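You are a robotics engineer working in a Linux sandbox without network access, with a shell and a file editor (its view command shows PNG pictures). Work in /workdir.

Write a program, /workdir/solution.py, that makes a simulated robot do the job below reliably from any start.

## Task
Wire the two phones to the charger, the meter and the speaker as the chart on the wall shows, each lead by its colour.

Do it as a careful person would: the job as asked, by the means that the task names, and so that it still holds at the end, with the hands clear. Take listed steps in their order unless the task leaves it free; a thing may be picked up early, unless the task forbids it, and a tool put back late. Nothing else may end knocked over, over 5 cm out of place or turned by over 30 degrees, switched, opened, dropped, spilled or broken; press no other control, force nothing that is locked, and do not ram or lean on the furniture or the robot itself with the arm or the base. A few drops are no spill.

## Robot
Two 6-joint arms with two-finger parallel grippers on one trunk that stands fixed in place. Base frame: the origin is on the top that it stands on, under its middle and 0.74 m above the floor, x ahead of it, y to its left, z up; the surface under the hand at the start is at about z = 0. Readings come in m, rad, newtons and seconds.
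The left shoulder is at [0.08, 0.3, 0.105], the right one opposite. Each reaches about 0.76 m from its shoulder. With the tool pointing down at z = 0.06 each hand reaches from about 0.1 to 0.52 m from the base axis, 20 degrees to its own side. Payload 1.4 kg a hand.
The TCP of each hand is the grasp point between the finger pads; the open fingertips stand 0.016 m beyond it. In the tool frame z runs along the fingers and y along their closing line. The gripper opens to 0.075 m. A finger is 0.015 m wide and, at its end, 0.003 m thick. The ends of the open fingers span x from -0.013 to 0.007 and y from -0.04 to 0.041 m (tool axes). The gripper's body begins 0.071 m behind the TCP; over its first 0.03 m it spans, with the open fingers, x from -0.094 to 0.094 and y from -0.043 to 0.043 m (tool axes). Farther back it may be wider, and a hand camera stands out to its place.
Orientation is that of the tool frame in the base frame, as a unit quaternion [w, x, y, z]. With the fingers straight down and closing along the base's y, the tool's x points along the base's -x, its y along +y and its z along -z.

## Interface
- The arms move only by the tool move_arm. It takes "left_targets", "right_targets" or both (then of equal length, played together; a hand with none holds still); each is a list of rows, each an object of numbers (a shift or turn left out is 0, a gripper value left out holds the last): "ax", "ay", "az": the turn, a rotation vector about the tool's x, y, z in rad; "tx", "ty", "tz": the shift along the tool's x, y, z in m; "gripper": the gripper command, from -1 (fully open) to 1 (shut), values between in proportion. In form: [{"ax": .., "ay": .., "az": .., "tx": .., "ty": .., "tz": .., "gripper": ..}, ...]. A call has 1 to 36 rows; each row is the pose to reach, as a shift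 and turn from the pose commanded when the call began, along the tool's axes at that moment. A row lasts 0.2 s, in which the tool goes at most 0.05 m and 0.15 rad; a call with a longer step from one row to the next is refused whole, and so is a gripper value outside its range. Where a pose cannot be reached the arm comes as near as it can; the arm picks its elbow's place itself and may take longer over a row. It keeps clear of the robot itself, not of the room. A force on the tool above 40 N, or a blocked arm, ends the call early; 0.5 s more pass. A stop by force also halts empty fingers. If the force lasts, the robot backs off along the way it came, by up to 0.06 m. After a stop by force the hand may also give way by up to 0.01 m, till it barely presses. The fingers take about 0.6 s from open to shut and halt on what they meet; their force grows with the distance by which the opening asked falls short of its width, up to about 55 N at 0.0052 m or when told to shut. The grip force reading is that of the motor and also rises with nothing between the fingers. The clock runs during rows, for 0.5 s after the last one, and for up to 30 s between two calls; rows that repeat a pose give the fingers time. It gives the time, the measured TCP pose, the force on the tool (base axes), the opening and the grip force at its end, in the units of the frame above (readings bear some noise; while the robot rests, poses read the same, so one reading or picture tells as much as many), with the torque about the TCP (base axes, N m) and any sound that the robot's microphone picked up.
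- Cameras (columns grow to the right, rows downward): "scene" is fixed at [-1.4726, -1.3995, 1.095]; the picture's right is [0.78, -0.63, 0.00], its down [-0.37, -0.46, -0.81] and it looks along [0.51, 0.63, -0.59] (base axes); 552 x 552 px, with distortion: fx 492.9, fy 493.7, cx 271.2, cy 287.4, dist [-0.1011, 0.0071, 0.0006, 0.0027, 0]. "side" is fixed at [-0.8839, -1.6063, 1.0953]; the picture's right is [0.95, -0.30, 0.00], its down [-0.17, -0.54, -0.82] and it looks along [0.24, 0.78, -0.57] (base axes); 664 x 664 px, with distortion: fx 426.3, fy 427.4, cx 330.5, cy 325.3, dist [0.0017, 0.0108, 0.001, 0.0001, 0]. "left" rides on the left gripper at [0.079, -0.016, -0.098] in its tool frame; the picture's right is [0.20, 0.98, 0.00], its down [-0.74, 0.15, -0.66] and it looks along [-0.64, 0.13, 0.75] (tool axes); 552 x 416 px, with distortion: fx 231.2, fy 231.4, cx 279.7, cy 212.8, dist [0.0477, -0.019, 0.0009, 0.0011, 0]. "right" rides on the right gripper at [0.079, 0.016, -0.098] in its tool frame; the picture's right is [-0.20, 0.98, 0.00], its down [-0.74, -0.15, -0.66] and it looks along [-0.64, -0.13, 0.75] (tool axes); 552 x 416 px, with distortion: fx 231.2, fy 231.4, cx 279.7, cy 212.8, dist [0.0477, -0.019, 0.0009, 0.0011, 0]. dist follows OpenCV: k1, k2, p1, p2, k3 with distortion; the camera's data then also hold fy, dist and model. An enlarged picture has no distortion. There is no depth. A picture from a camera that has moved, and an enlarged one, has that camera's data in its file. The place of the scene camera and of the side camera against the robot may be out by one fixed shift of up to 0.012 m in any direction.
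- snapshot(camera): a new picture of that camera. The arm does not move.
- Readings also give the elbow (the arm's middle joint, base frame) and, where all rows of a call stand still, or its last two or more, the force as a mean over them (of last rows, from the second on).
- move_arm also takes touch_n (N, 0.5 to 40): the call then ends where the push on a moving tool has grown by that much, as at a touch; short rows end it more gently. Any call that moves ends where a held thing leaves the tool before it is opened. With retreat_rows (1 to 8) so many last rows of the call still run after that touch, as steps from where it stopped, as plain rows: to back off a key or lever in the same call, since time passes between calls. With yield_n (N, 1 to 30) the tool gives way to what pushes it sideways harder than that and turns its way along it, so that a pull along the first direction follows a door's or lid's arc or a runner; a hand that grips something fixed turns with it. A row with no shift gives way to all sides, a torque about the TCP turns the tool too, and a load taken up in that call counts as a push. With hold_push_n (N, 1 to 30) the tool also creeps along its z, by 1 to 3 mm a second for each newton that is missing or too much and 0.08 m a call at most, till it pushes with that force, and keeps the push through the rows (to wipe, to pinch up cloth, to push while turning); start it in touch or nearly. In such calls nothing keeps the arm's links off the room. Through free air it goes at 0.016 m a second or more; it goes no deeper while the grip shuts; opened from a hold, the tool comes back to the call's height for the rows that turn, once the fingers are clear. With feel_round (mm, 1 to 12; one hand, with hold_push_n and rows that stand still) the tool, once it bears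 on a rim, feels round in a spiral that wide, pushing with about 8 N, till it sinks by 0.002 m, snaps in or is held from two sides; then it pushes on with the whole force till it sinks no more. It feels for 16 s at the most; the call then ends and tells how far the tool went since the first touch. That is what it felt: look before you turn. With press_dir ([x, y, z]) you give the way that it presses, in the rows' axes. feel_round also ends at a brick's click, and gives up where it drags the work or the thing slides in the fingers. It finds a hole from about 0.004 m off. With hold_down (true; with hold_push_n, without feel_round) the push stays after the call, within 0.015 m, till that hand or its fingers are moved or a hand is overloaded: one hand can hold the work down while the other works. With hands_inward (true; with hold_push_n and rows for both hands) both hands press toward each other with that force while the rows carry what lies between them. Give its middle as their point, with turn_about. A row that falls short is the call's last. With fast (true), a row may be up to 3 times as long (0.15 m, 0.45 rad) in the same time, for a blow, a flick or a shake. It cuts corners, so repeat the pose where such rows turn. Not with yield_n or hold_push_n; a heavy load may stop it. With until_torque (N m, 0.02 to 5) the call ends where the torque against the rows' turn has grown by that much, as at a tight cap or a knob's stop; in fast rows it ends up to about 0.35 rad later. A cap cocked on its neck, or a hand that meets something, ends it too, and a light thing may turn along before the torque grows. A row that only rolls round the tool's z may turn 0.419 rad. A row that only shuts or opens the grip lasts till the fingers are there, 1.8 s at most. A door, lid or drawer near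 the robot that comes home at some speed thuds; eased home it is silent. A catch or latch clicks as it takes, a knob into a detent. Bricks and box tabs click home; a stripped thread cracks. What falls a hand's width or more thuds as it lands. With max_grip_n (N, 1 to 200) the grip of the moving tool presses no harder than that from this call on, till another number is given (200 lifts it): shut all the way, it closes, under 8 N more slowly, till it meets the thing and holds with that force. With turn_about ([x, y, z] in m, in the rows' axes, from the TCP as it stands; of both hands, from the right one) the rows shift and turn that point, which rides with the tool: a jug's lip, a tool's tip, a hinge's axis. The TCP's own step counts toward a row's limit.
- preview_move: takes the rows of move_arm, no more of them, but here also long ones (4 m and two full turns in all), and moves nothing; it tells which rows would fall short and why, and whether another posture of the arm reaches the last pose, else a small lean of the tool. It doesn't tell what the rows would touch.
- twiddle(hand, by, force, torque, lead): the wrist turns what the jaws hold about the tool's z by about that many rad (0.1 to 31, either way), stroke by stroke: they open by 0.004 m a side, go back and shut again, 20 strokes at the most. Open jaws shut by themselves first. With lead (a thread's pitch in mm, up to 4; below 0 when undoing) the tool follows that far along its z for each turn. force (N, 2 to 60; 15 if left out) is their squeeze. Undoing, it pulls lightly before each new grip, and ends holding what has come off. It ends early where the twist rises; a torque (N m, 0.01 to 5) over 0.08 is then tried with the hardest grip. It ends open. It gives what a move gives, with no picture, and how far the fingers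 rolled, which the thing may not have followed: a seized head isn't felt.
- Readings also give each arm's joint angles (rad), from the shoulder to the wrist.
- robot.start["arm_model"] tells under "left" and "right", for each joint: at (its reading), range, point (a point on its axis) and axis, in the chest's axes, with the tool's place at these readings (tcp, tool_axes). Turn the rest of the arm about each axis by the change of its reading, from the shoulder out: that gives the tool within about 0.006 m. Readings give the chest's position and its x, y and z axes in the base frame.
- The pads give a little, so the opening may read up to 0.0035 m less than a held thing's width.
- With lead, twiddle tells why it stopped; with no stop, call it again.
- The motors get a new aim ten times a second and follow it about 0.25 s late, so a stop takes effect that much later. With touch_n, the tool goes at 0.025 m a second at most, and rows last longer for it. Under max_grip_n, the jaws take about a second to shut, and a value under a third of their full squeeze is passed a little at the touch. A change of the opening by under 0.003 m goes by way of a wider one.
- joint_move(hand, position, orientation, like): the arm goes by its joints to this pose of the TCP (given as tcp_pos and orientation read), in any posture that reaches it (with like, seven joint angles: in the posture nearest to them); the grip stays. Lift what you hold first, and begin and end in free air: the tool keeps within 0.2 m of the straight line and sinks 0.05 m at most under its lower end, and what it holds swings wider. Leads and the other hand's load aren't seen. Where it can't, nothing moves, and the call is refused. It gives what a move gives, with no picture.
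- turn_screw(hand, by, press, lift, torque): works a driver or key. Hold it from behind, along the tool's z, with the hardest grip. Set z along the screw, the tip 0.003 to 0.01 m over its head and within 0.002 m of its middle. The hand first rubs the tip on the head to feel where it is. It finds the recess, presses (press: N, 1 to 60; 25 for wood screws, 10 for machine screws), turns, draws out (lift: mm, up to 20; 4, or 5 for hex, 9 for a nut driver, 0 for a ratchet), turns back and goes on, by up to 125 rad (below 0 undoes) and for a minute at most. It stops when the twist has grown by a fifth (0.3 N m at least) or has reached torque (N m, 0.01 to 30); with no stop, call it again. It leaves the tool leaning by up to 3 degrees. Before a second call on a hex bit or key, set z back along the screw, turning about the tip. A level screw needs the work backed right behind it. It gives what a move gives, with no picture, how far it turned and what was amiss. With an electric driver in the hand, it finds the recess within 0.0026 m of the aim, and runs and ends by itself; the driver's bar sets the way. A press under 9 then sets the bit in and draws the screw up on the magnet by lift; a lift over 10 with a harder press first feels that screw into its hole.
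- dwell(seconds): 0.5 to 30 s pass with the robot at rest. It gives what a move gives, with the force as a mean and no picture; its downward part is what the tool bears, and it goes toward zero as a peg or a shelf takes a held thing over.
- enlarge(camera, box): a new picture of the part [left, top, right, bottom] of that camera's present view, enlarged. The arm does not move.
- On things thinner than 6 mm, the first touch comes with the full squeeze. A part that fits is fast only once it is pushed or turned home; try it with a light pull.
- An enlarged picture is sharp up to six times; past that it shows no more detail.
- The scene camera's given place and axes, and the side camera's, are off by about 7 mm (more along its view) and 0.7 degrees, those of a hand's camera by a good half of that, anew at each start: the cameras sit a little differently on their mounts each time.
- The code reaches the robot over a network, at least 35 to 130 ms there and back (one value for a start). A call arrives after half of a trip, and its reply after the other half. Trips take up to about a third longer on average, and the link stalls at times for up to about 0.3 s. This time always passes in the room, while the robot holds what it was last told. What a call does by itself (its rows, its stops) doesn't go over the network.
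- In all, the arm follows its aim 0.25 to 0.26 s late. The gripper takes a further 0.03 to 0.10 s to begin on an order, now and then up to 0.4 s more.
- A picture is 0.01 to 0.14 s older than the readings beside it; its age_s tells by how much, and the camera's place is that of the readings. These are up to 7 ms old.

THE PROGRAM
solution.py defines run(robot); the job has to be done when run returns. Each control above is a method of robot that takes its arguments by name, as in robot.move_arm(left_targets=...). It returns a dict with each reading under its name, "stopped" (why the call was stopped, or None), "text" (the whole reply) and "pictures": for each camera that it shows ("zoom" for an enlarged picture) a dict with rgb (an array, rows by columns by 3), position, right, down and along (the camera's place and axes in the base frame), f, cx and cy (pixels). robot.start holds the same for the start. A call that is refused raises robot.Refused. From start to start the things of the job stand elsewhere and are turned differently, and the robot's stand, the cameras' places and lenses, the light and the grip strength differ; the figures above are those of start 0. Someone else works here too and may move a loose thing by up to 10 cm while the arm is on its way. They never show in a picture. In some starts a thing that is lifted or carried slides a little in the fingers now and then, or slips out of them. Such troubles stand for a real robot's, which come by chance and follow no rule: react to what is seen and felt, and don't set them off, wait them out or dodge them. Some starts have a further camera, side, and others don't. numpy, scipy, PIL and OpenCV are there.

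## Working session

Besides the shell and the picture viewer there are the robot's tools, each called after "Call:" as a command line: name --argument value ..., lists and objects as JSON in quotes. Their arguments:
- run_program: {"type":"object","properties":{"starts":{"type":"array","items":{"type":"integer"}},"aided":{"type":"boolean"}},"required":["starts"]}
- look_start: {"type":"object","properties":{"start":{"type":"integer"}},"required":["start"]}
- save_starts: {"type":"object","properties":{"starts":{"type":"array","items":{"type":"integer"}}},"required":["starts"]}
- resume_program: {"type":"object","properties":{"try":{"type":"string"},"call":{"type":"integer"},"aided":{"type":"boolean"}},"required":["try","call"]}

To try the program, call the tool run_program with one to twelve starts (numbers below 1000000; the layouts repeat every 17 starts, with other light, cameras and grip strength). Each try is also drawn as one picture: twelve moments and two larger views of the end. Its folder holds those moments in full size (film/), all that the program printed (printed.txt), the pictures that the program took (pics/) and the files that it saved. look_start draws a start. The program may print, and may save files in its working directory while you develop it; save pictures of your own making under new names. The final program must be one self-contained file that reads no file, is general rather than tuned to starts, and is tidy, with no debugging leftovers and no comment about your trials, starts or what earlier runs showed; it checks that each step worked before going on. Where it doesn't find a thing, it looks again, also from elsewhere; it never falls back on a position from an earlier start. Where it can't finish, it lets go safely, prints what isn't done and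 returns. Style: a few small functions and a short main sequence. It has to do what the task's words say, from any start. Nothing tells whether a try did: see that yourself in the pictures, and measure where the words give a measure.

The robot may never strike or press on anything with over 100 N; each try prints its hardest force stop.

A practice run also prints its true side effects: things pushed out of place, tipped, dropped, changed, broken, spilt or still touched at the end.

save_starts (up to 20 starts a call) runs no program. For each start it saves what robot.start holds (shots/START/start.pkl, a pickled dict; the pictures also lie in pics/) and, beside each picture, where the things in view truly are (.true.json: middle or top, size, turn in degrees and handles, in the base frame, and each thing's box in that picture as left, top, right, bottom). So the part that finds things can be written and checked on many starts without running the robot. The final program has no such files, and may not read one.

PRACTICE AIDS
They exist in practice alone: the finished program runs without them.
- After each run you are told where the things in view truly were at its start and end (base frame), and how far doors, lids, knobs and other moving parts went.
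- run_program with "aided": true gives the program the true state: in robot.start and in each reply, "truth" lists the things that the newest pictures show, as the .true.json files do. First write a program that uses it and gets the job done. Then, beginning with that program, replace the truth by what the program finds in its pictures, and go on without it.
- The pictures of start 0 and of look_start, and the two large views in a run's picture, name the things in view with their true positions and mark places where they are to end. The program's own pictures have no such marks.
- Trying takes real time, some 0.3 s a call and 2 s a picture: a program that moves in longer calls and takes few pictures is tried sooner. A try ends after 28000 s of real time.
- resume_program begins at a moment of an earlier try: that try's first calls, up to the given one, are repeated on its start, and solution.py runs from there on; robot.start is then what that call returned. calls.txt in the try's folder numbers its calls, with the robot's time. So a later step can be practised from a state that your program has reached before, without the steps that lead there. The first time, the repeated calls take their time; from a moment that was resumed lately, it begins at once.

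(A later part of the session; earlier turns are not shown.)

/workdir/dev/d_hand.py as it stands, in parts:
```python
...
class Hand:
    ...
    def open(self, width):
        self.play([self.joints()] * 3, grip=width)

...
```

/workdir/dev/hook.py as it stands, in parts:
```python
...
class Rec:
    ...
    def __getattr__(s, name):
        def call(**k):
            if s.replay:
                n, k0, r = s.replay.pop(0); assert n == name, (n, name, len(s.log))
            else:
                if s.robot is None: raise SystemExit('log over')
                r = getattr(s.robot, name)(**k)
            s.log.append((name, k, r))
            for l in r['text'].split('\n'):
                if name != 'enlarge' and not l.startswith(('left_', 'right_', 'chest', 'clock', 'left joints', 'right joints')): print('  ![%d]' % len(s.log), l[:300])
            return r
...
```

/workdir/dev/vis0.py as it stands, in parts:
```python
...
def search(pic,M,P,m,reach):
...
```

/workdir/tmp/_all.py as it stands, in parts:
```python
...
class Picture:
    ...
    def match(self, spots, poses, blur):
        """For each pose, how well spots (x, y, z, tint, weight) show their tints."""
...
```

Call:
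run_program --starts '[0,2,4,10]'

```text
start 0: the program ran to its end; ended at 1861 s after 1675 calls; force stops 0; side effects: none; picture: runs/014_start0/film.png
truly, at the start (base frame, m): black lead middle [0.278, 0.228, 0.002]; black plug middle [0.386, 0.232, 0.005], turned -102.0 degrees; black plug middle [0.374, 0.179, 0.005], turned -102.0 degrees; orange lead middle [0.263, 0.038, 0.002]; orange plug middle [0.35, 0.099, 0.005], turned -70.0 degrees; red lead middle [0.308, -0.079, 0.003]; red plug middle [0.413, -0.07, 0.006], turned -72.0 degrees; purple lead middle [0.187, -0.07, 0.002]; blue lead middle [0.271, -0.258, 0.002]; blue plug middle [0.375, -0.25, 0.004], turned -101.0 degrees; blue plug middle [0.367, -0.303, 0.005], turned -101.0 degrees; pink phone middle [0.531, -0.263, 0.038], turned -90.0 degrees; test speaker middle [0.499, 0.175, 0.066], turned -90.0 degrees; red swivel cap middle [0.308, -0.38, 0.007], turned -90.0 degrees; charge meter middle [0.494, -0.166, 0.052], turned -90.0 degrees; guide disc middle [0.46, -0.435, 0.009], turned -90.0 degrees
truly, at the end (base frame, m): black lead middle [0.355, 0.144, 0.018]; black plug middle [0.454, 0.155, 0.046], turned -90.0 degrees; black plug middle [0.454, 0.097, 0.037], turned -90.0 degrees; orange lead middle [0.417, 0.154, 0.043]; orange plug middle [0.357, 0.059, 0.007], turned 169.0 degrees; red lead middle [0.407, 0.055, 0.036]; purple lead middle [0.416, -0.109, 0.023]; purple plug middle [0.45, -0.182, 0.046], turned -101.0 degrees; purple plug middle [0.426, -0.213, 0.012], turned -49.0 degrees; blue lead middle [0.356, 0.001, 0.022]; blue plug middle [0.45, 0.07, 0.038], turned -90.0 degrees; blue plug middle [0.451, -0.04, 0.046], turned -90.0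 degrees; blue swivel cap middle [0.26, -0.428, 0.007], turned -90.0 degrees; purple swivel cap middle [0.308, -0.428, 0.007], turned -90.0 degrees; red swivel cap middle [0.308, -0.38, 0.007], turned -90.0 degrees; orange swivel cap middle [0.26, -0.476, 0.007], turned -90.0 degrees
0 0.82 158 [0.2 -0.1 -0.1 | -0.3 0.0 -0.2]
[1623]   push 0 [-0.1 1.3 0.7 | 0.2 -0.1 0.2] [-1.9 -1.2  1. ] 
[1625]   shelf 0 0.82 159 [0.7 0.5 -0.4 | -0.5 0.0 -0.3]
[1625]   push 2 [1.0 1.4 0.7 | 0.2 -0.2 0.0] [-2.7 -1.1 -0.1] 
[1627]   shelf 0 0.82 159 [1.4 1.6 -0.5 | -0.5 0.2 -0.4]
[1627]   push 4.5 [1.3 1.3 0.7 | 0.2 -0.2 0.1] [-4.8 -0.5  1.6] 
[1629]   shelf 0 0.65 147 [-1.1 -1.4 0.9 | 0.1 0.2 0.0]
[1629]   push 0 [-9.6 -1.3 -3.7 | -0.2 0.3 -0.8] [ 0.5 -0.2 -0.3] 
[1631] PUT [-210.   90.    4.] 0 0.112
Trying again: a blue plug does not go into white phone USB
[1640]   shelf 0 0.61 243 [1.2 -0.1 1.1 | -0.1 -0.1 -0.3]
[1640]  spot blue 1.0 [-189.8 94.4 4.0 | 0.0 0.0 20.0]
[1641]   examine blue (13, 8) [-190.3 95.1 4.7 | -9.4 -0.4 19.7] 0.84
[1641]   examine blue (8, 13) [-193.7 97.1 7.2 | 0.5 -0.2 29.9] 0.27
[1641] MOVE blue white phone USB (13, 8) [-190.3 95.1 4.7 | -9.4 -0.4 19.7] True left 40 0 1819.0
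[1643]  plug [-191.3 95.5 5.3 | -14.1 -0.9 19.9] [-0.9 0.6 0.8 | -4.8 0.2 0.3] 0.99
[1645]  miss [0.4 -0.5 -0.7 | 0.3 -0.1 0.2]
[1646]  width 12.3 (13, 8) 11.5
[1648]  firm 11.700000000000001 55.2
[1650]  held [1.4 0.6 -0.2 | -0.4 -0.3 -0.2] 0.9
[1652]   shelf 0 0.84 96 [-0.9 0.2 -0.2 | 0.2 -0.1 0.2]
[1654]   shelf 0 0.82 111 [-1.0 0.1 -0.3 | 0.1 -0.2 0.2]
[1654]  aim [-0.2 0.1 -0.4 | 0.0 0.0 0.2]
[1656]   shelf 0 0.78 115 [-0.8 -0.1 -0.1 | 0.1 -0.1 0.2]
[1656]   push 0 [0.8 -0.1 0.3 | 0.1 0.4 -0.2] [-1.9  0.3  0.6] 
[1658]   shelf 0 0.75 115 [-0.5 -0.3 -0.2 | 0.2 -0.0 0.4]
[1658]   push 2 [1.8 -0.4 0.4 | 0.4 0.5 -0.3] [-3.3  0.3  2. ] 
[1660]   shelf 0 0.76 116 [0.0 -0.2 -0.1 | 0.2 -0.0 0.5]
[1660]   push 4.5 [2.6 -0.6 0.3 | 0.4 0.5 -0.5] [-6.4 -0.2  0.7] 
[1662]   shelf 0 0.78 117 [0.6 -0.3 -0.2 | 0.2 0.0 0.6]
[1662]   push 7 [3.7 -0.6 0.3 | 0.4 0.3 -0.3] [-7.8  1.1 -0.3] 
  ![1663] heard: snap
[1664]   shelf 0 0.83 117 [1.5 -0.2 -0.7 | 0.2 0.1 0.7]
[1664]   push 10 [7.3 -0.4 0.5 | 0.3 -0.2 -0.3] [-10.4   0.4   0. ] snap
[1665] SEATED white phone USB
[1669]   shelf 0 0.75 208 [0.6 -0.1 -0.2 | 0.2 -0.3 0.0]
[1669] inspect speaker 5 V 0.8
[1669] inspect white phone USB 1.0
[1669] inspect white phone jack 0.87
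[1669] inspect speaker AUX -0.98
[1671]   shelf 0 0.71 396 [1.3 -1.2 1.3 | -0.0 -0.2 0.0]
[1671] inspect charger 2 -1.0
[1671] inspect charger 1 1.0
[1674]   shelf 0 0.86 259 [-0.2 -1.8 -0.7 | -0.1 -0.2 -0.0]
[1674] inspect meter OUT 1.0
[1674] inspect pink phone USB -1.0
Not plugged in: speaker AUX, charger 5 V, charger 2, meter IN, pink phone USB

start 2: the program ran to its end; ended at 1649 s after 1429 calls; force stops 0; side effects: none; picture: runs/014_start2/film.png
truly, at the start (base frame, m): black lead middle [0.298, 0.386, 0.002]; black plug middle [0.404, 0.365, 0.005], turned -116.0 degrees; black plug middle [0.381, 0.316, 0.005], turned -116.0 degrees; orange lead middle [0.307, 0.206, 0.002]; orange plug middle [0.406, 0.244, 0.005], turned -84.0 degrees; orange plug middle [0.411, 0.19, 0.004], turned -84.0 degrees; red lead middle [0.241, 0.119, 0.002]; red plug middle [0.348, 0.123, 0.006], turned -103.0 degrees; red plug middle [0.336, 0.07, 0.006], turned -103.0 degrees; purple lead middle [0.292, 0.038, 0.002]; blue lead middle [0.206, -0.087, 0.002]; test speaker middle [0.499, 0.325, 0.066], turned -90.0 degrees; lock knob middle [0.365, -0.33, 0.009], turned -90.0 degrees; guide disc middle [0.46, -0.285, 0.009], turned -90.0 degrees; purple swivel cap middle [0.308, -0.278, 0.007], turned -90.0 degrees; green swivel cap middle [0.308, -0.326, 0.007], turned -90.0 degrees
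truly, at the end (base frame, m): black lead middle [0.352, 0.276, 0.021]; black plug middle [0.454, 0.305, 0.046], turned -90.0 degrees; black plug middle [0.454, 0.247, 0.037], turned -90.0 degrees; orange lead middle [0.332, 0.071, 0.013]; orange plug middle [0.451, 0.068, 0.046], turned -90.0 degrees; orange plug middle [0.387, -0.013, 0.004], turned -122.0 degrees; red lead middle [0.361, 0.248, 0.027]; red plug middle [0.452, 0.345, 0.046], turned -90.0 degrees; red plug middle [0.452, 0.152, 0.046], turned -90.0 degrees; purple lead middle [0.332, -0.076, 0.013]; purple plug middle [0.451, -0.036, 0.046], turned -90.0 degrees; purple plug middle [0.404, -0.151, 0.004], turned -115.0 degrees; blue lead middle [0.353, 0.166, 0.022]; blue plug middle [0.45, 0.22, 0.037], turned -90.0 degrees; blue plug middle [0.451, 0.11, 0.046], turned -90.0 degrees; green swivel cap middle [0.308, -0.326, 0.007], turned -90.0 degrees
0.1 0.1 -0.4] [-4.9  0.1  1.6] 
[1382]   shelf 0 0.91 98 [0.9 -0.9 -1.3 | 0.3 0.5 0.1]
[1382]   push 7 [3.8 0.0 0.6 | -0.4 0.0 -0.3] [-9.  -0.1  2. ] 
  ![1383] heard: snap
[1384]   shelf 0 0.92 98 [1.7 -1.2 -1.4 | 0.4 0.5 0.0]
[1384]   push 10 [7.6 -0.1 0.6 | -0.3 -0.7 -0.1] [-10.6   0.2   0.5] snap
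[1385] SEATED white phone USB
[1389]   shelf 0 0.78 143 [0.6 1.5 1.5 | 0.1 0.0 0.2]
[1389]  spot blue 0.99 [-181.6 -132.2 4.0 | 0.0 0.0 -70.0]
[1390]   examine blue (16, 9) [-179.3 -133.3 2.9 | 2.2 -0.9 -70.1] 1.0
[1390]   examine blue (9, 16) [-184.3 -133.8 9.7 | -14.7 4.7 -74.0] 0.71
[1390] MOVE blue charger 1 (16, 9) [-179.3 -133.3 2.9 | 2.2 -0.9 -70.1] True left 40 0 1596.9
[1392]  plug [-182.4 -140.6 4.5 | -0.3 1.3 -70.5] [5.7 -5.3 1.9 | -3.1 0.4 -0.4] 1.0
[1394]  miss [0.9 1.3 1.2 | 0.1 0.5 0.0]
[1395]  width 15.2 (16, 9) 11.9
[1397]  firm 14.7 48.5
[1399]  held [0.2 0.4 -2.4 | -0.7 -0.3 -0.5] 0.96
[1401]   shelf 0 0.79 158 [-0.3 0.2 -1.0 | 0.3 0.1 0.1]
[1403]   shelf 0 0.87 159 [-0.4 -0.0 -1.2 | 0.2 0.2 0.1]
[1403]  aim [0.9 0.9 -0.3 | 0.5 -0.1 0.4]
[1405]   shelf 0 0.86 161 [-0.6 -0.2 -1.3 | 0.2 0.3 0.0]
[1405]  aim [-1.0 1.3 0.6 | -0.0 0.0 -0.4]
[1407]   shelf 0 0.84 158 [-0.5 -0.0 -1.5 | 0.1 0.3 0.1]
[1407]  aim [1.0 -1.7 -0.7 | -0.0 0.0 0.3]
[1409]   shelf 0 0.85 158 [-0.6 0.0 -1.1 | 0.3 0.2 0.1]
[1409]  aim [-0.3 -0.4 0.4 | -0.1 -0.1 0.0]
[1411]   shelf 0 0.84 160 [-0.5 -0.2 -1.3 | 0.2 0.3 0.0]
[1411]   push 0 [-0.1 -0.2 1.1 | -0.1 -0.0 -0.1] [-2.1 -0.2  0.7] 
[1413]   shelf 0 0.85 165 [0.1 -0.5 -1.4 | 0.4 0.3 0.2]
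[1413]   push 2 [1.2 -0.2 1.1 | -0.2 0.3 -0.3] [-3.4  0.2  1.4] 
[1415]   shelf 0 0.87 165 [0.8 -0.8 -1.5 | 0.3 0.4 0.2]
[1415]   push 4.5 [2.7 -0.4 1.1 | -0.3 -0.1 -0.3] [-5.2 -0.3  1.9] 
[1417]   shelf 0 0.87 166 [1.3 -1.1 -1.5 | 0.4 0.5 0.3]
[1417]   push 7 [3.6 -0.4 1.0 | -0.2 -0.0 -0.1] [-7.   0.2  0.3] 
  ![1418] heard: snap
[1419]   shelf 0 0.88 170 [2.0 -1.5 -1.7 | 0.5 0.6 0.3]
[1419]   push 10 [7.7 -0.4 1.1 | -0.4 -0.6 0.1] [-7.1  0.3 -1.3] snap
[1420] SEATED charger 1
[1424]   shelf 0 0.86 168 [1.0 0.1 -1.2 | -0.0 -0.2 -0.1]
[1424] inspect speaker 5 V 0.0
[1424] inspect white phone USB 1.0
[1424] inspect white phone jack 0.89
[1424] inspect speaker AUX 0.99
[1426]   shelf 0 0.85 343 [1.2 -1.2 -0.3 | -0.2 -0.5 0.0]
[1426] inspect charger 5 V 1.0
[1426] inspect charger 1 0.04
[1426] inspect charger 2 1.0
[1428]   shelf 0 0.81 339 [3.0 -1.3 2.2 | -0.2 -0.4 0.2]
[1428] inspect meter OUT 1.0
Not plugged in: meter IN, pink phone USB

start 4: the program ran to its end; ended at 792 s after 676 calls; force stops 1, the hardest at 40 N; side effects: none; picture: runs/014_start4/film.png
truly, at the start (base frame, m): black lead middle [0.182, 0.202, 0.002]; black plug middle [0.282, 0.245, 0.005], turned -81.0 degrees; black plug middle [0.29, 0.192, 0.005], turned -81.0 degrees; orange lead middle [0.283, 0.109, 0.002]; orange plug middle [0.374, 0.164, 0.005], turned -74.0 degrees; orange plug middle [0.387, 0.111, 0.004], turned -74.0 degrees; red lead middle [0.237, 0.015, 0.002]; purple lead middle [0.276, -0.109, 0.003]; purple plug middle [0.375, -0.069, 0.005], turned -84.0 degrees; purple plug middle [0.38, -0.123, 0.004], turned -84.0 degrees; blue lead middle [0.197, -0.127, 0.002]; blue plug middle [0.3, -0.107, 0.004], turned -94.0 degrees; blue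 plug middle [0.297, -0.161, 0.005], turned -94.0 degrees; test speaker middle [0.499, 0.225, 0.066], turned -90.0 degrees; red swivel cap middle [0.308, -0.33, 0.007], turned -90.0 degrees; guide disc middle [0.46, -0.385, 0.009], turned -90.0 degrees
truly, at the end (base frame, m): black lead middle [0.351, 0.178, 0.022]; black plug middle [0.454, 0.205, 0.046], turned -90.0 degrees; black plug middle [0.454, 0.147, 0.037], turned -90.0 degrees; orange lead middle [0.352, -0.065, 0.024]; orange plug middle [0.452, -0.032, 0.046], turned -90.0 degrees; orange plug middle [0.45, -0.096, 0.046], turned -90.0 degrees; red lead middle [0.362, 0.148, 0.023]; red plug middle [0.451, 0.052, 0.046], turned -90.0 degrees; purple lead middle [0.352, -0.175, 0.022]; purple plug middle [0.451, -0.136, 0.046], turned -90.0 degrees; purple plug middle [0.45, -0.213, 0.037], turned -90.0 degrees; blue lead middle [0.354, 0.053, 0.022]; blue plug middle [0.45, 0.12, 0.038], turned -90.0 degrees; blue plug middle [0.452, 0.01, 0.046], turned -90.0 degrees; orange swivel cap middle [0.26, -0.426, 0.007], turned -90.0 degrees; blue swivel cap middle [0.26, -0.378, 0.007], turned -90.0 degrees
1, the hardest at 40 N
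  ![644] stops so far: 1, the hardest at 40 N
[644]  miss [-0.3 0.3 0.5 | 0.3 -0.2 0.1]
  ![645] stops so far: 1, the hardest at 40 N
[645]  width 12.0 (13, 8) 11.7
  ![647] stops so far: 1, the hardest at 40 N
[647]  firm 11.9 56.4
  ![648] stops so far: 1, the hardest at 40 N
[649]  held [-0.4 0.3 -0.5 | -1.2 -0.1 -0.5] 0.89
  ![650] stops so far: 1, the hardest at 40 N
[651]   shelf 0 0.92 79 [-0.4 -0.2 -0.8 | -0.2 0.1 -0.0]
  ![652] stops so far: 1, the hardest at 40 N
[653]   shelf 0 0.87 95 [-0.8 -0.1 -0.9 | -0.1 0.1 -0.1]
[653]  aim [-0.3 0.7 -0.3 | 0.2 0.2 0.2]
  ![654] stops so far: 1, the hardest at 40 N
[655]   shelf 0 0.88 94 [-0.8 -0.2 -0.9 | -0.1 0.1 -0.1]
[655]  aim [0.2 0.5 -0.2 | 0.1 -0.0 0.3]
  ![656] stops so far: 1, the hardest at 40 N
[657]   shelf 0 0.88 98 [-0.7 -0.3 -1.2 | 0.1 0.1 0.1]
[657]   push 0 [0.1 0.0 0.4 | 0.1 0.5 -0.2] [-1.4 -0.2  1.1] 
  ![658] stops so far: 1, the hardest at 40 N
[659]   shelf 0 0.85 100 [-0.1 -0.3 -1.1 | 0.1 0.2 0.2]
[659]   push 2 [1.2 -0.2 0.4 | 0.1 0.2 -0.4] [-2.9  0.3  0.2] 
  ![660] stops so far: 1, the hardest at 40 N
[661]   shelf 0 0.84 101 [0.2 -0.8 -1.0 | 0.3 0.2 0.3]
[661]   push 4.5 [2.2 -0.4 0.4 | 0.1 0.2 -0.4] [-6.3  0.5 -0.6] 
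  ![662] stops so far: 1, the hardest at 40 N
[663]   shelf 0 0.85 102 [0.9 -0.7 -1.3 | 0.2 0.4 0.4]
[663]   push 7 [3.4 -0.4 0.3 | 0.0 0.1 -0.4] [-7.9  0.6  0.2] 
  ![664] heard: snap
  ![664] stops so far: 1, the hardest at 40 N
[665]   shelf 0 0.9 101 [1.4 -1.1 -0.8 | 0.4 0.3 0.5]
[665]   push 10 [7.6 -0.5 0.7 | -0.1 -0.6 -0.2] [-8.8  0.5 -1.3] snap
  ![666] stops so far: 1, the hardest at 40 N
[666] SEATED white phone USB
  ![667] stops so far: 1, the hardest at 40 N
  ![668] stops so far: 1, the hardest at 40 N
  ![669] stops so far: 1, the hardest at 40 N
[670]   shelf 0 0.83 184 [0.7 -0.3 -0.8 | 0.1 -0.5 -0.1]
[670] inspect speaker 5 V 0.71
[670] inspect white phone USB 1.0
[670] inspect speaker AUX 0.99
[670] inspect white phone jack 0.85
  ![671] stops so far: 1, the hardest at 40 N
[672]   shelf 0 0.85 314 [0.3 0.3 -0.3 | -0.1 -0.4 -0.1]
[672] inspect charger 2 1.0
[672] inspect charger 1 0.24
[672] inspect charger 5 V 0.57
  ![673] stops so far: 1, the hardest at 40 N
  ![674] stops so far: 1, the hardest at 40 N
[675]   shelf 0 0.77 214 [0.3 -1.4 1.2 | -0.2 -0.5 -0.0]
[675] inspect pink phone USB 0.66
[675] inspect meter IN 1.0
[675] inspect meter OUT 1.0
  ![676] stops so far: 1, the hardest at 40 N
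All five leads are plugged in.

start 10: the program ran to its end; ended at 1693 s after 1476 calls; force stops 0; side effects: none; picture: runs/014_start10/film.png
truly, at the start (base frame, m): black lead middle [0.259, 0.362, 0.002]; black plug middle [0.361, 0.4, 0.005], turned -84.0 degrees; black plug middle [0.367, 0.347, 0.005], turned -84.0 degrees; orange lead middle [0.255, 0.258, 0.002]; orange plug middle [0.36, 0.266, 0.005], turned -101.0 degrees; orange plug middle [0.349, 0.213, 0.004], turned -101.0 degrees; red lead middle [0.199, 0.143, 0.002]; red plug middle [0.305, 0.15, 0.006], turned -101.0 degrees; red plug middle [0.295, 0.097, 0.006], turned -101.0 degrees; purple lead middle [0.265, -0.02, 0.002]; purple plug middle [0.357, 0.032, 0.005], turned -75.0 degrees; purple plug middle [0.37, -0.02, 0.004], turned -75.0 degrees; blue lead middle [0.188, -0.046, 0.003]; blue plug middle [0.288, -0.079, 0.005], turned -124.0 degrees; blue plug middle [0.259, -0.125, 0.005], turned -123.0 degrees; test speaker middle [0.449, 0.325, 0.066], turned -90.0 degrees
truly, at the end (base frame, m): black lead middle [0.301, 0.275, 0.022]; black plug middle [0.404, 0.305, 0.046], turned -90.0 degrees; black plug middle [0.403, 0.247, 0.037], turned -90.0 degrees; orange lead middle [0.271, 0.075, 0.014]; orange plug middle [0.401, 0.068, 0.046], turned -90.0 degrees; orange plug middle [0.303, -0.016, 0.004], turned -119.0 degrees; red lead middle [0.31, 0.249, 0.028]; red plug middle [0.402, 0.345, 0.046], turned -89.0 degrees; red plug middle [0.402, 0.152, 0.046], turned -90.0 degrees; purple lead middle [0.302, -0.073, 0.022]; purple plug middle [0.401, -0.036, 0.046], turned -90.0 degrees; purple plug middle [0.4, -0.113, 0.038], turned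 -90.0 degrees; blue lead middle [0.093, 0.028, 0.002]; blue plug middle [0.185, 0.083, 0.004], turned -69.0 degrees; blue plug middle [0.197, 0.029, 0.005], turned -78.0 degrees; green swivel cap middle [0.258, -0.326, 0.007], turned -90.0 degrees
s [7.9 0.8 8.9 | -0.1 0.0 -0.0]
[1435]  width 0.0 (13, 8) 10.3
Trying again: the fingers do not close on a blue plug alone
[1441]   shelf 0 0.8 85 [0.1 0.3 0.5 | -0.0 -0.1 -0.0]
[1441]  spot blue 1.0 [-205.2 -117.7 4.0 | 0.0 0.0 10.0]
[1442]   examine blue (13, 8) [-204.8 -115.2 5.0 | -0.7 -0.8 11.4] 0.54
[1442]   examine blue (8, 13) [-205.2 -120.1 4.7 | 0.9 4.4 9.8] 0.52
[1442]   examine blue (16, 9) [-203.7 -117.2 2.9 | -0.6 0.4 11.3] 0.98
[1442]   examine blue (9, 16) [-205.5 -117.5 9.4 | -0.4 -0.3 11.8] 0.43
[1442]  spot blue 1.0 [-215.8 -61.6 4.0 | 0.0 0.0 20.0]
[1443]   examine blue (13, 8) [-215.7 -60.8 2.1 | -0.5 1.2 20.9] 0.97
[1443]   examine blue (8, 13) [-220.1 -58.7 7.2 | 2.9 0.8 31.6] 0.25
[1443]   examine blue (16, 9) [-215.7 -59.5 0.1 | -1.2 2.9 20.5] 0.55
[1443]   examine blue (9, 16) [-218.5 -61.2 5.9 | 14.3 4.3 20.6] 0.65
[1445]   shelf 0 0.67 116 [-0.5 -0.2 0.8 | -0.1 0.0 -0.1]
[1445] MOVE blue white phone USB (13, 8) [-215.7 -60.8 2.1 | -0.5 1.2 20.9] False left 40 0 1653.0
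[1447]  plug [-217.7 -61.7 3.6 | -1.1 0.5 21.2] [-2.2 -0.1 1.5 | -0.7 -0.6 0.3] 0.98
  ![1449] left hand out of reach, approached as far as the arm can: row 1 (row 1: the arm would meet the robot's body; short by 0.004 m and 0.0 rad)
[1449]  miss [11.5 -1.3 13.2 | -0.2 -0.2 0.2]
[1450]  width 0.4 (13, 8) 41.9
  ![1454] left hand out of reach, approached as far as the arm can: row 2 (row 2: the arm would meet the robot's body; short by 0.004 m and 0.0 rad)
[1454]  miss [8.9 0.8 9.1 | -0.2 0.3 0.2]
[1455]  width 0.0 (13, 8) 0.0
  ![1459] left hand out of reach, approached as far as the arm can: row 2 (row 2: the arm would meet the robot's body; short by 0.009 m and 0.0 rad)
[1459]  miss [10.6 -0.1 11.8 | 0.0 -0.1 -0.0]
[1460]  width 0.0 (13, 8) 8.1
  ![1464] left hand out of reach, approached as far as the arm can: row 2 (row 2: the arm would meet the robot's body; short by 0.003 m and 0.0 rad)
[1464]  miss [7.8 0.6 9.4 | -0.2 0.0 -0.2]
[1465]  width 0.0 (13, 8) 11.3
Trying again: the fingers do not close on a blue plug alone
[1471]   shelf 0 0.93 225 [-0.1 -0.5 -0.7 | -0.1 0.1 0.0]
[1471] inspect speaker AUX 0.97
[1471] inspect white phone jack 0.77
[1471] inspect speaker 5 V 0.5
[1473]   shelf 0 0.85 371 [0.3 0.2 -0.2 | -0.2 -0.0 -0.1]
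[1473] inspect charger 2 1.0
[1473] inspect charger 5 V 1.0
[1475]   shelf 0 0.83 373 [1.1 -1.3 1.5 | -0.1 -0.3 0.1]
[1475] inspect pink phone USB 1.0
[1475] inspect meter OUT 1.0
Not plugged in: white phone USB, charger 1, meter IN
```

```bash
cd /workdir && sed -i "s/l.startswith(('left_'/l.startswith(('stops so far', 'left_'/" dev/hook.py && cat > tmp/ev.sh <<'E'
#!/bin/sh
# key events of a run
grep -E "MOVE|PUT|SEATED|ORDER|Trying|Giving|!\[|Not plugged|All five|Traceback" /workdir/runs/$1/printed.txt | grep -v -E "stops so far|heard: snap" | cut -c1-${2:-150}
E
chmod +x tmp/ev.sh; tmp/ev.sh 014_start4; echo; tmp/ev.sh 014_start2
```

```text
[38] ORDER ['purple', 'orange', 'black', 'red', 'blue']
[44] MOVE blue charger 1 (16, 9) [-154.0 -211.4 3.2 | -0.2 1.4 -4.0] False right 40 0 59.2
[51] PUT [-210. -240.    4.] 0 0.052
[63] MOVE purple pink phone USB (13, 8) [-70.3 -171.4 3.7 | -0.9 0.9 6.2] True right 40 0 78.0
[121] SEATED pink phone USB
[126] MOVE purple meter OUT (16, 9) [-76.1 -116.1 4.6 | -1.0 1.2 11.9] True right 40 0 141.7
[158] SEATED meter OUT
[166] MOVE blue white phone USB (13, 8) [-151.5 -158.1 4.3 | -0.4 2.3 -1.9] False right 40 0 184.5
[173] PUT [-210. -190.    4.] 0 0.056
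[186] MOVE orange meter IN (13, 8) [-63.9 65.8 4.2 | -0.5 0.3 15.8] True left 40 0 207.4
[249] PUT [-100. -150.    4.] 0 0.006
Trying again: a orange plug does not go into meter IN
[262] MOVE orange charger 2 (16, 9) [-85.6 79.9 3.6 | -3.0 -0.8 50.3] True right 40 0 291.2
  ![265] stopped in row 4 (right hand): the force on the tool passed its limit at 40 N (the readings are from after the stop); the commanded pose is n
Trying again: stopped in row 4 (right hand): the force on the tool passed its limit at 40 N (the readings are from after the stop); the commanded pose
[272] MOVE orange charger 2 (16, 9) [-86.0 79.8 4.0 | -2.5 0.3 50.0] True left 40 0 305.6
[298] SEATED charger 2
[304] MOVE orange meter IN (13, 8) [-70.7 -166.0 3.5 | 0.7 0.0 -26.7] True right 40 0 345.2
[330] SEATED meter IN
[337] MOVE black white phone jack (10, 10) [-164.8 144.6 5.1 | -0.7 -0.1 9.0] True left 40 0 382.7
[361] SEATED white phone jack
[366] MOVE black speaker AUX (10, 10) [-167.4 217.4 4.5 | 1.4 3.4 71.6] True left 40 0 413.8
[390] SEATED speaker AUX
[398] MOVE red speaker 5 V (11, 11) [-112.5 -8.4 5.4 | -1.5 1.5 -0.0] False left 40 0 450.5
[405] PUT [-100.  190.    4.] 0 0.006
[415] MOVE red charger 5 V (11, 11) [-114.5 -53.3 4.2 | -0.3 -0.3 -59.2] True left 40 0 471.7
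[445] SEATED charger 5 V
[450] MOVE red speaker 5 V (11, 11) [-85.7 198.5 4.8 | -0.1 0.4 31.8] True left 40 0 512.9
[478] SEATED speaker 5 V
[487] MOVE blue white phone USB (13, 8) [-195.8 -191.9 2.5 | -0.7 2.0 -3.7] False left 40 0 548.5
[495] PUT [-100.  -40.    4.] 0 0.11
[509] MOVE blue charger 1 (16, 9) [-189.9 -261.5 1.3 | -2.7 0.0 -70.3] False right 22 0 586.8
[517] PUT [-210.  -70.    4.] 0 0.114
[525] MOVE blue white phone USB (13, 8) [-125.5 -40.0 3.1 | 0.3 0.0 -15.7] True left 40 0 594.0
[585] PUT [-210.   70.    4.] 0 0.11
Trying again: a blue plug does not go into white phone USB
[595] MOVE blue charger 1 (16, 9) [-181.7 -90.7 3.6 | 2.1 0.2 -68.3] True left 40 0 689.7
[619] SEATED charger 1
[626] MOVE blue white phone USB (13, 8) [-172.9 100.7 3.4 | -3.0 0.5 61.8] False left 22 0 726.8
[633] PUT [-220.  110.    4.] 0 0.127
[640] MOVE blue white phone USB (13, 8) [-198.6 126.8 3.3 | -7.4 -3.1 48.6] True left 40 0 746.0
[666] SEATED white phone USB
All five leads are plugged in.

[38] ORDER ['purple', 'orange', 'black', 'red', 'blue']
[44] MOVE blue charger 1 (16, 9) [-151.1 -286.7 3.3 | -0.0 0.6 -12.3] False right 40 0 61.5
[51] PUT [-160. -320.    4.] 0 0.036
[61] MOVE blue white phone USB (13, 8) [-138.2 -233.3 3.6 | 0.1 1.5 4.8] False right 40 0 82.1
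[68] PUT [-210. -210.    4.] 0 0.064
[80] MOVE purple pink phone USB (13, 8) [-73.6 -173.2 3.6 | 0.4 0.3 -23.5] True right 40 0 103.2
[147] PUT [-100. -260.    4.] 0 0.005
Trying again: a purple plug does not go into pink phone USB
[157] MOVE purple meter OUT (16, 9) [-63.9 -153.1 4.2 | -2.1 0.2 34.0] True right 40 0 189.3
[183] SEATED meter OUT
[188] MOVE purple pink phone USB (13, 8) [-49.8 -272.5 3.1 | 1.1 0.3 -23.7] True right 40 0 225.7
[253] PUT [-120. -280.    4.] 0 0.027
Trying again: a purple plug does not go into pink phone USB
[262] MOVE purple pink phone USB (13, 8) [-43.7 -306.8 3.4 | 0.8 0.5 -19.8] True right 40 0 307.4
[325] PUT [-100. -260.    4.] 0 0.005
Trying again: a purple plug does not go into pink phone USB
[334] MOVE purple pink phone USB (13, 8) [-33.4 -265.3 5.0 | 0.3 1.3 -1.8] True right 40 0 386.2
[405] PUT [-100. -240.    4.] 0 0.024
Trying again: a purple plug does not go into pink phone USB
[414] MOVE purple pink phone USB (13, 8) [-36.8 -237.1 4.1 | -0.9 1.1 11.0] True right 40 0 475.0
[471] PUT [ -90. -280.    4.] 0 0.023
Trying again: a purple plug does not go into pink phone USB
[480] MOVE purple pink phone USB (13, 8) [-45.6 -290.6 3.5 | 0.3 0.6 -12.2] True right 40 0 548.1
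[551] PUT [-100. -250.    4.] 0 0.014
Trying again: a purple plug does not go into pink phone USB
[560] MOVE purple pink phone USB (13, 8) [-37.7 -250.5 4.0 | 1.0 0.6 5.4] True right 40 0 636.8
[627] PUT [-100. -290.    4.] 0 0.027
Trying again: a purple plug does not go into pink phone USB
[640] MOVE red charger 5 V (11, 11) [-116.0 -81.7 4.4 | 1.2 1.3 -12.7] False left 40 0 727.0
[647] PUT [-210. -100.    4.] 0 0.084
[659] MOVE red charger 5 V (11, 11) [-180.8 -112.7 5.0 | -0.1 0.4 -25.1] False left 40 0 749.2
[666] PUT [-210. -140.    4.] 0 0.037
[684] MOVE orange meter IN (13, 8) [-39.8 42.1 4.6 | 0.3 0.4 6.4] True left 40 0 776.4
[749] PUT [-100. -150.    4.] 0 0.006
Trying again: a orange plug does not go into meter IN
[762] MOVE orange charger 2 (16, 9) [-59.0 55.5 4.2 | -2.7 -0.1 39.0] True left 40 0 867.0
[790] SEATED charger 2
[795] MOVE orange meter IN (13, 8) [-69.2 -163.0 3.6 | 1.0 0.4 -24.9] True left 40 0 906.5
[858] PUT [ -80. -120.    4.] 0 0.033
Trying again: a orange plug does not go into meter IN
[867] MOVE orange meter IN (13, 8) [-65.9 -119.7 5.2 | 0.0 1.7 -0.1] True left 40 0 989.1
[876] PUT [-100. -150.    4.] 0 0.006
Trying again: a orange plug has shifted in the fingers
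[885] MOVE orange meter IN (13, 8) [-81.8 -147.8 4.2 | -1.4 1.2 -1.2] True left 40 0 1012.3
[950] PUT [-120. -120.    4.] 0 0.053
Trying again: a orange plug does not go into meter IN
[959] MOVE orange meter IN (13, 8) [-103.7 -117.8 4.7 | -2.0 0.9 -0.1] True left 40 0 1096.1
[1020] PUT [-100. -150.    4.] 0 0.006
Trying again: a orange plug does not go into meter IN
[1029] MOVE orange meter IN (13, 8) [-67.3 -161.6 3.9 | 0.9 0.5 -23.3] True left 40 0 1174.5
[1098] PUT [ -80. -120.    4.] 0 0.033
Trying again: a orange plug does not go into meter IN
[1107] MOVE orange meter IN (13, 8) [-65.2 -118.6 4.5 | -1.8 1.4 -0.5] True left 40 0 1264.3
[1162] PUT [-100. -150.    4.] 0 0.006
Trying again: a orange plug does not go into meter IN
[1172] MOVE black white phone jack (10, 10) [-73.7 162.0 4.1 | -0.3 -1.0 -25.3] True left 40 0 1336.4
[1204] SEATED white phone jack
[1209] MOVE black speaker AUX (10, 10) [-46.7 214.1 5.5 | 1.1 -0.7 23.9] True left 40 0 1379.0
[1233] SEATED speaker AUX
[1243] MOVE red speaker 5 V (11, 11) [-106.3 -29.5 5.7 | 0.8 -1.1 2.7] False left 40 0 1417.3
[1250] PUT [-210.  130.    4.] 0 0.131
  ![1251] left hand out of reach, approached as far as the arm can: row 12 (row 12: the arm would meet the robot's body; short by 0.011 m and 0.0 rad)
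  ![1252] left hand out of reach, approached as far as the arm can: row 1 (row 1: the arm would meet the robot's body; short by 0.007 m and 0.0 rad)
[1260] MOVE red charger 5 V (11, 11) [-194.6 -119.7 4.0 | -0.9 0.6 -53.9] True left 40 0 1437.9
[1286] SEATED charger 5 V
[1291] MOVE red speaker 5 V (11, 11) [-174.3 124.4 8.1 | 0.7 -2.0 31.1] True left 40 0 1475.0
[1319] SEATED speaker 5 V
[1327] MOVE blue white phone USB (13, 8) [-185.4 -199.2 4.1 | -0.5 1.0 14.9] False left 40 0 1517.3
[1334] PUT [-230.  -50.    4.] 0 0.184
[1344] MOVE blue charger 1 (16, 9) [-180.1 -278.1 4.1 | 0.5 0.9 -45.8] False left 40 0 1539.8
[1351] PUT [-210. -130.    4.] 0 0.142
[1359] MOVE blue white phone USB (13, 8) [-215.8 -37.9 3.5 | -1.6 1.2 29.3] True left 40 0 1559.4
[1385] SEATED white phone USB
[1390] MOVE blue charger 1 (16, 9) [-179.3 -133.3 2.9 | 2.2 -0.9 -70.1] True left 40 0 1596.9
[1420] SEATED charger 1
Not plugged in: meter IN, pink phone USB
```

View /workdir/runs/014_start4/film.png

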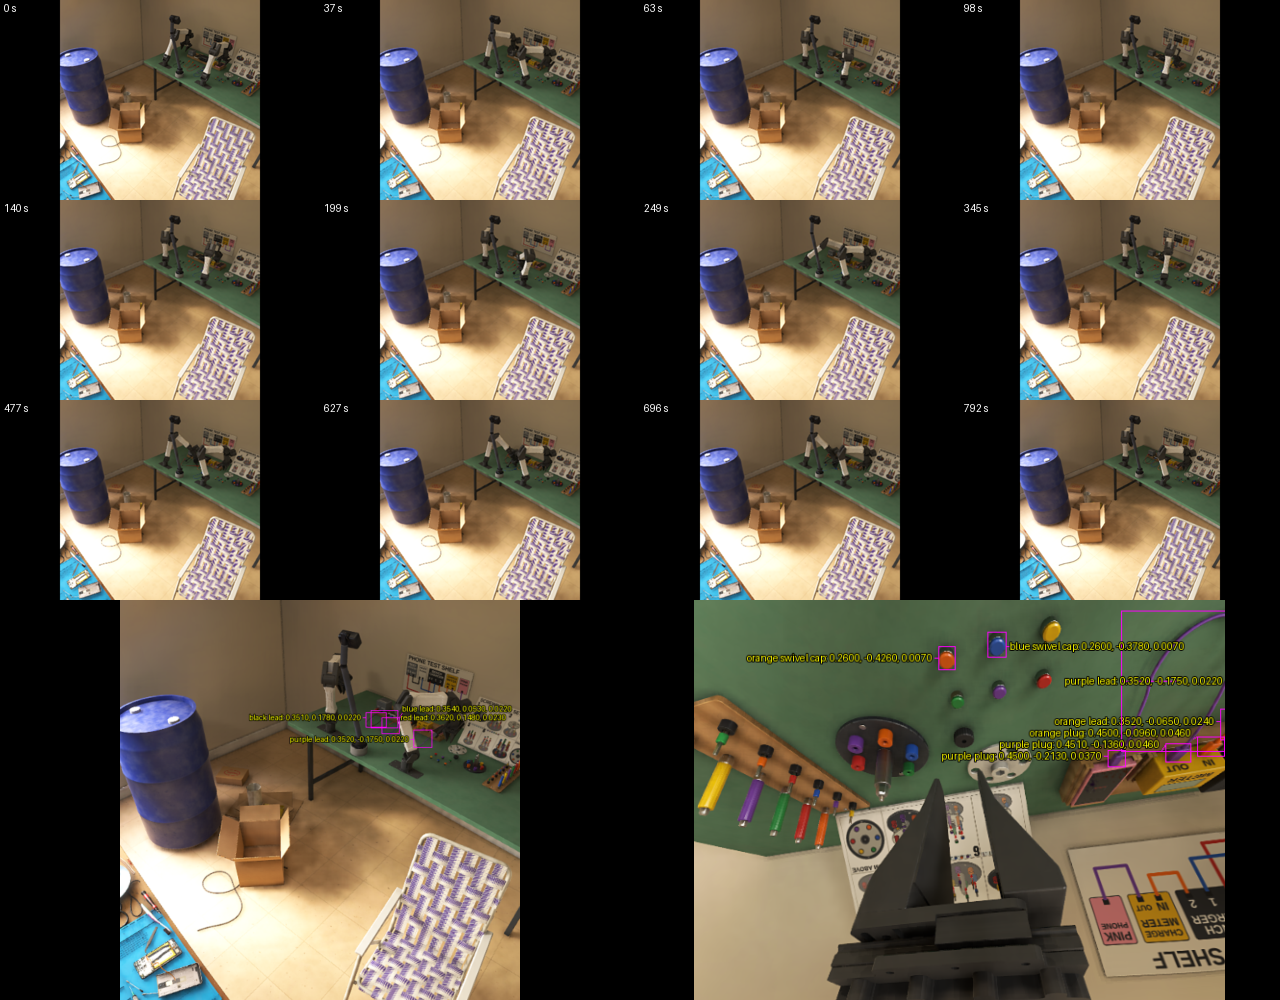

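```bash
cd /workdir && cat > tmp/pushes.py <<'E'
import re,sys,glob
num=lambda s:[float(v) for v in re.findall(r'-?\d+\.\d+',s)]
def pushes(run):
    out=[];cur=None;mv=None;held=None;aims=[]
    for l in open(f'/workdir/runs/{run}/printed.txt'):
        if ' MOVE ' in l:
            m=re.match(r'\[(\d+)\] MOVE (\w+) (.*?) \((\d+), (\d+)\).*(left|right)',l); mv=(m[2],m[3],m[6])
        elif ' held ' in l: held=num(l.split('held')[1]); cur=dict(run=run,n=int(l[1:l.index(']')]),mv=mv,held=held,aims=[],p=[],ok=False); out.append(cur)
        elif ' aim ' in l: cur['aims'].append(num(l.split('aim')[1]))
        elif ' push ' in l:
            f=float(l.split('push')[1].split()[0]); v=num(l.split('[',2)[2]); cur['p'].append((f,v[:6])); cur['ok']|='snap' in l
    return out
if __name__=='__main__':
    pat=sys.argv[1]
    for run in sys.argv[2:]:
        for c in pushes(run):
            if not re.search(pat,' '.join(c['mv'])) or not c['p']: continue
            p=c['p']; k=next((i for i in range(1,len(p)) if p[i][0]<=p[i-1][0]),len(p))
            print(run[-2:],'%4d'%c['n'],c['mv'][1][:12].ljust(12),c['mv'][2][0],'OK' if c['ok'] else '--','h(%4.1f %4.1f %4.1f|%4.1f %4.1f %4.1f)'%tuple(c['held'][:6]),len(c['aims']),' '.join('%4.1f'%v[0] for f,v in p[:k]).ljust(25),'yz',' '.join('(%.1f %.1f)'%tuple(v[1:3]) for f,v in (p[0],p[k-1])))
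E
python3 tmp/pushes.py 'USB|meter IN' 014_start0 014_start2 014_start4 014_start10
```

```text
Traceback (most recent call last):
  File "/workdir/tmp/pushes.py", line 16, in <module>
    for c in pushes(run):
             ~~~~~~^^^^^
  File "/workdir/tmp/pushes.py", line 8, in pushes
    elif ' held ' in l: held=num(l.split('held')[1]); cur=dict(run=run,n=int(l[1:l.index(']')]),mv=mv,held=held,aims=[],p=[],ok=False); out.append(cur)
                                                                         ~~~^^^^^^^^^^^^^^^^^^^
ValueError: invalid literal for int() with base 10: ' ![542'
```

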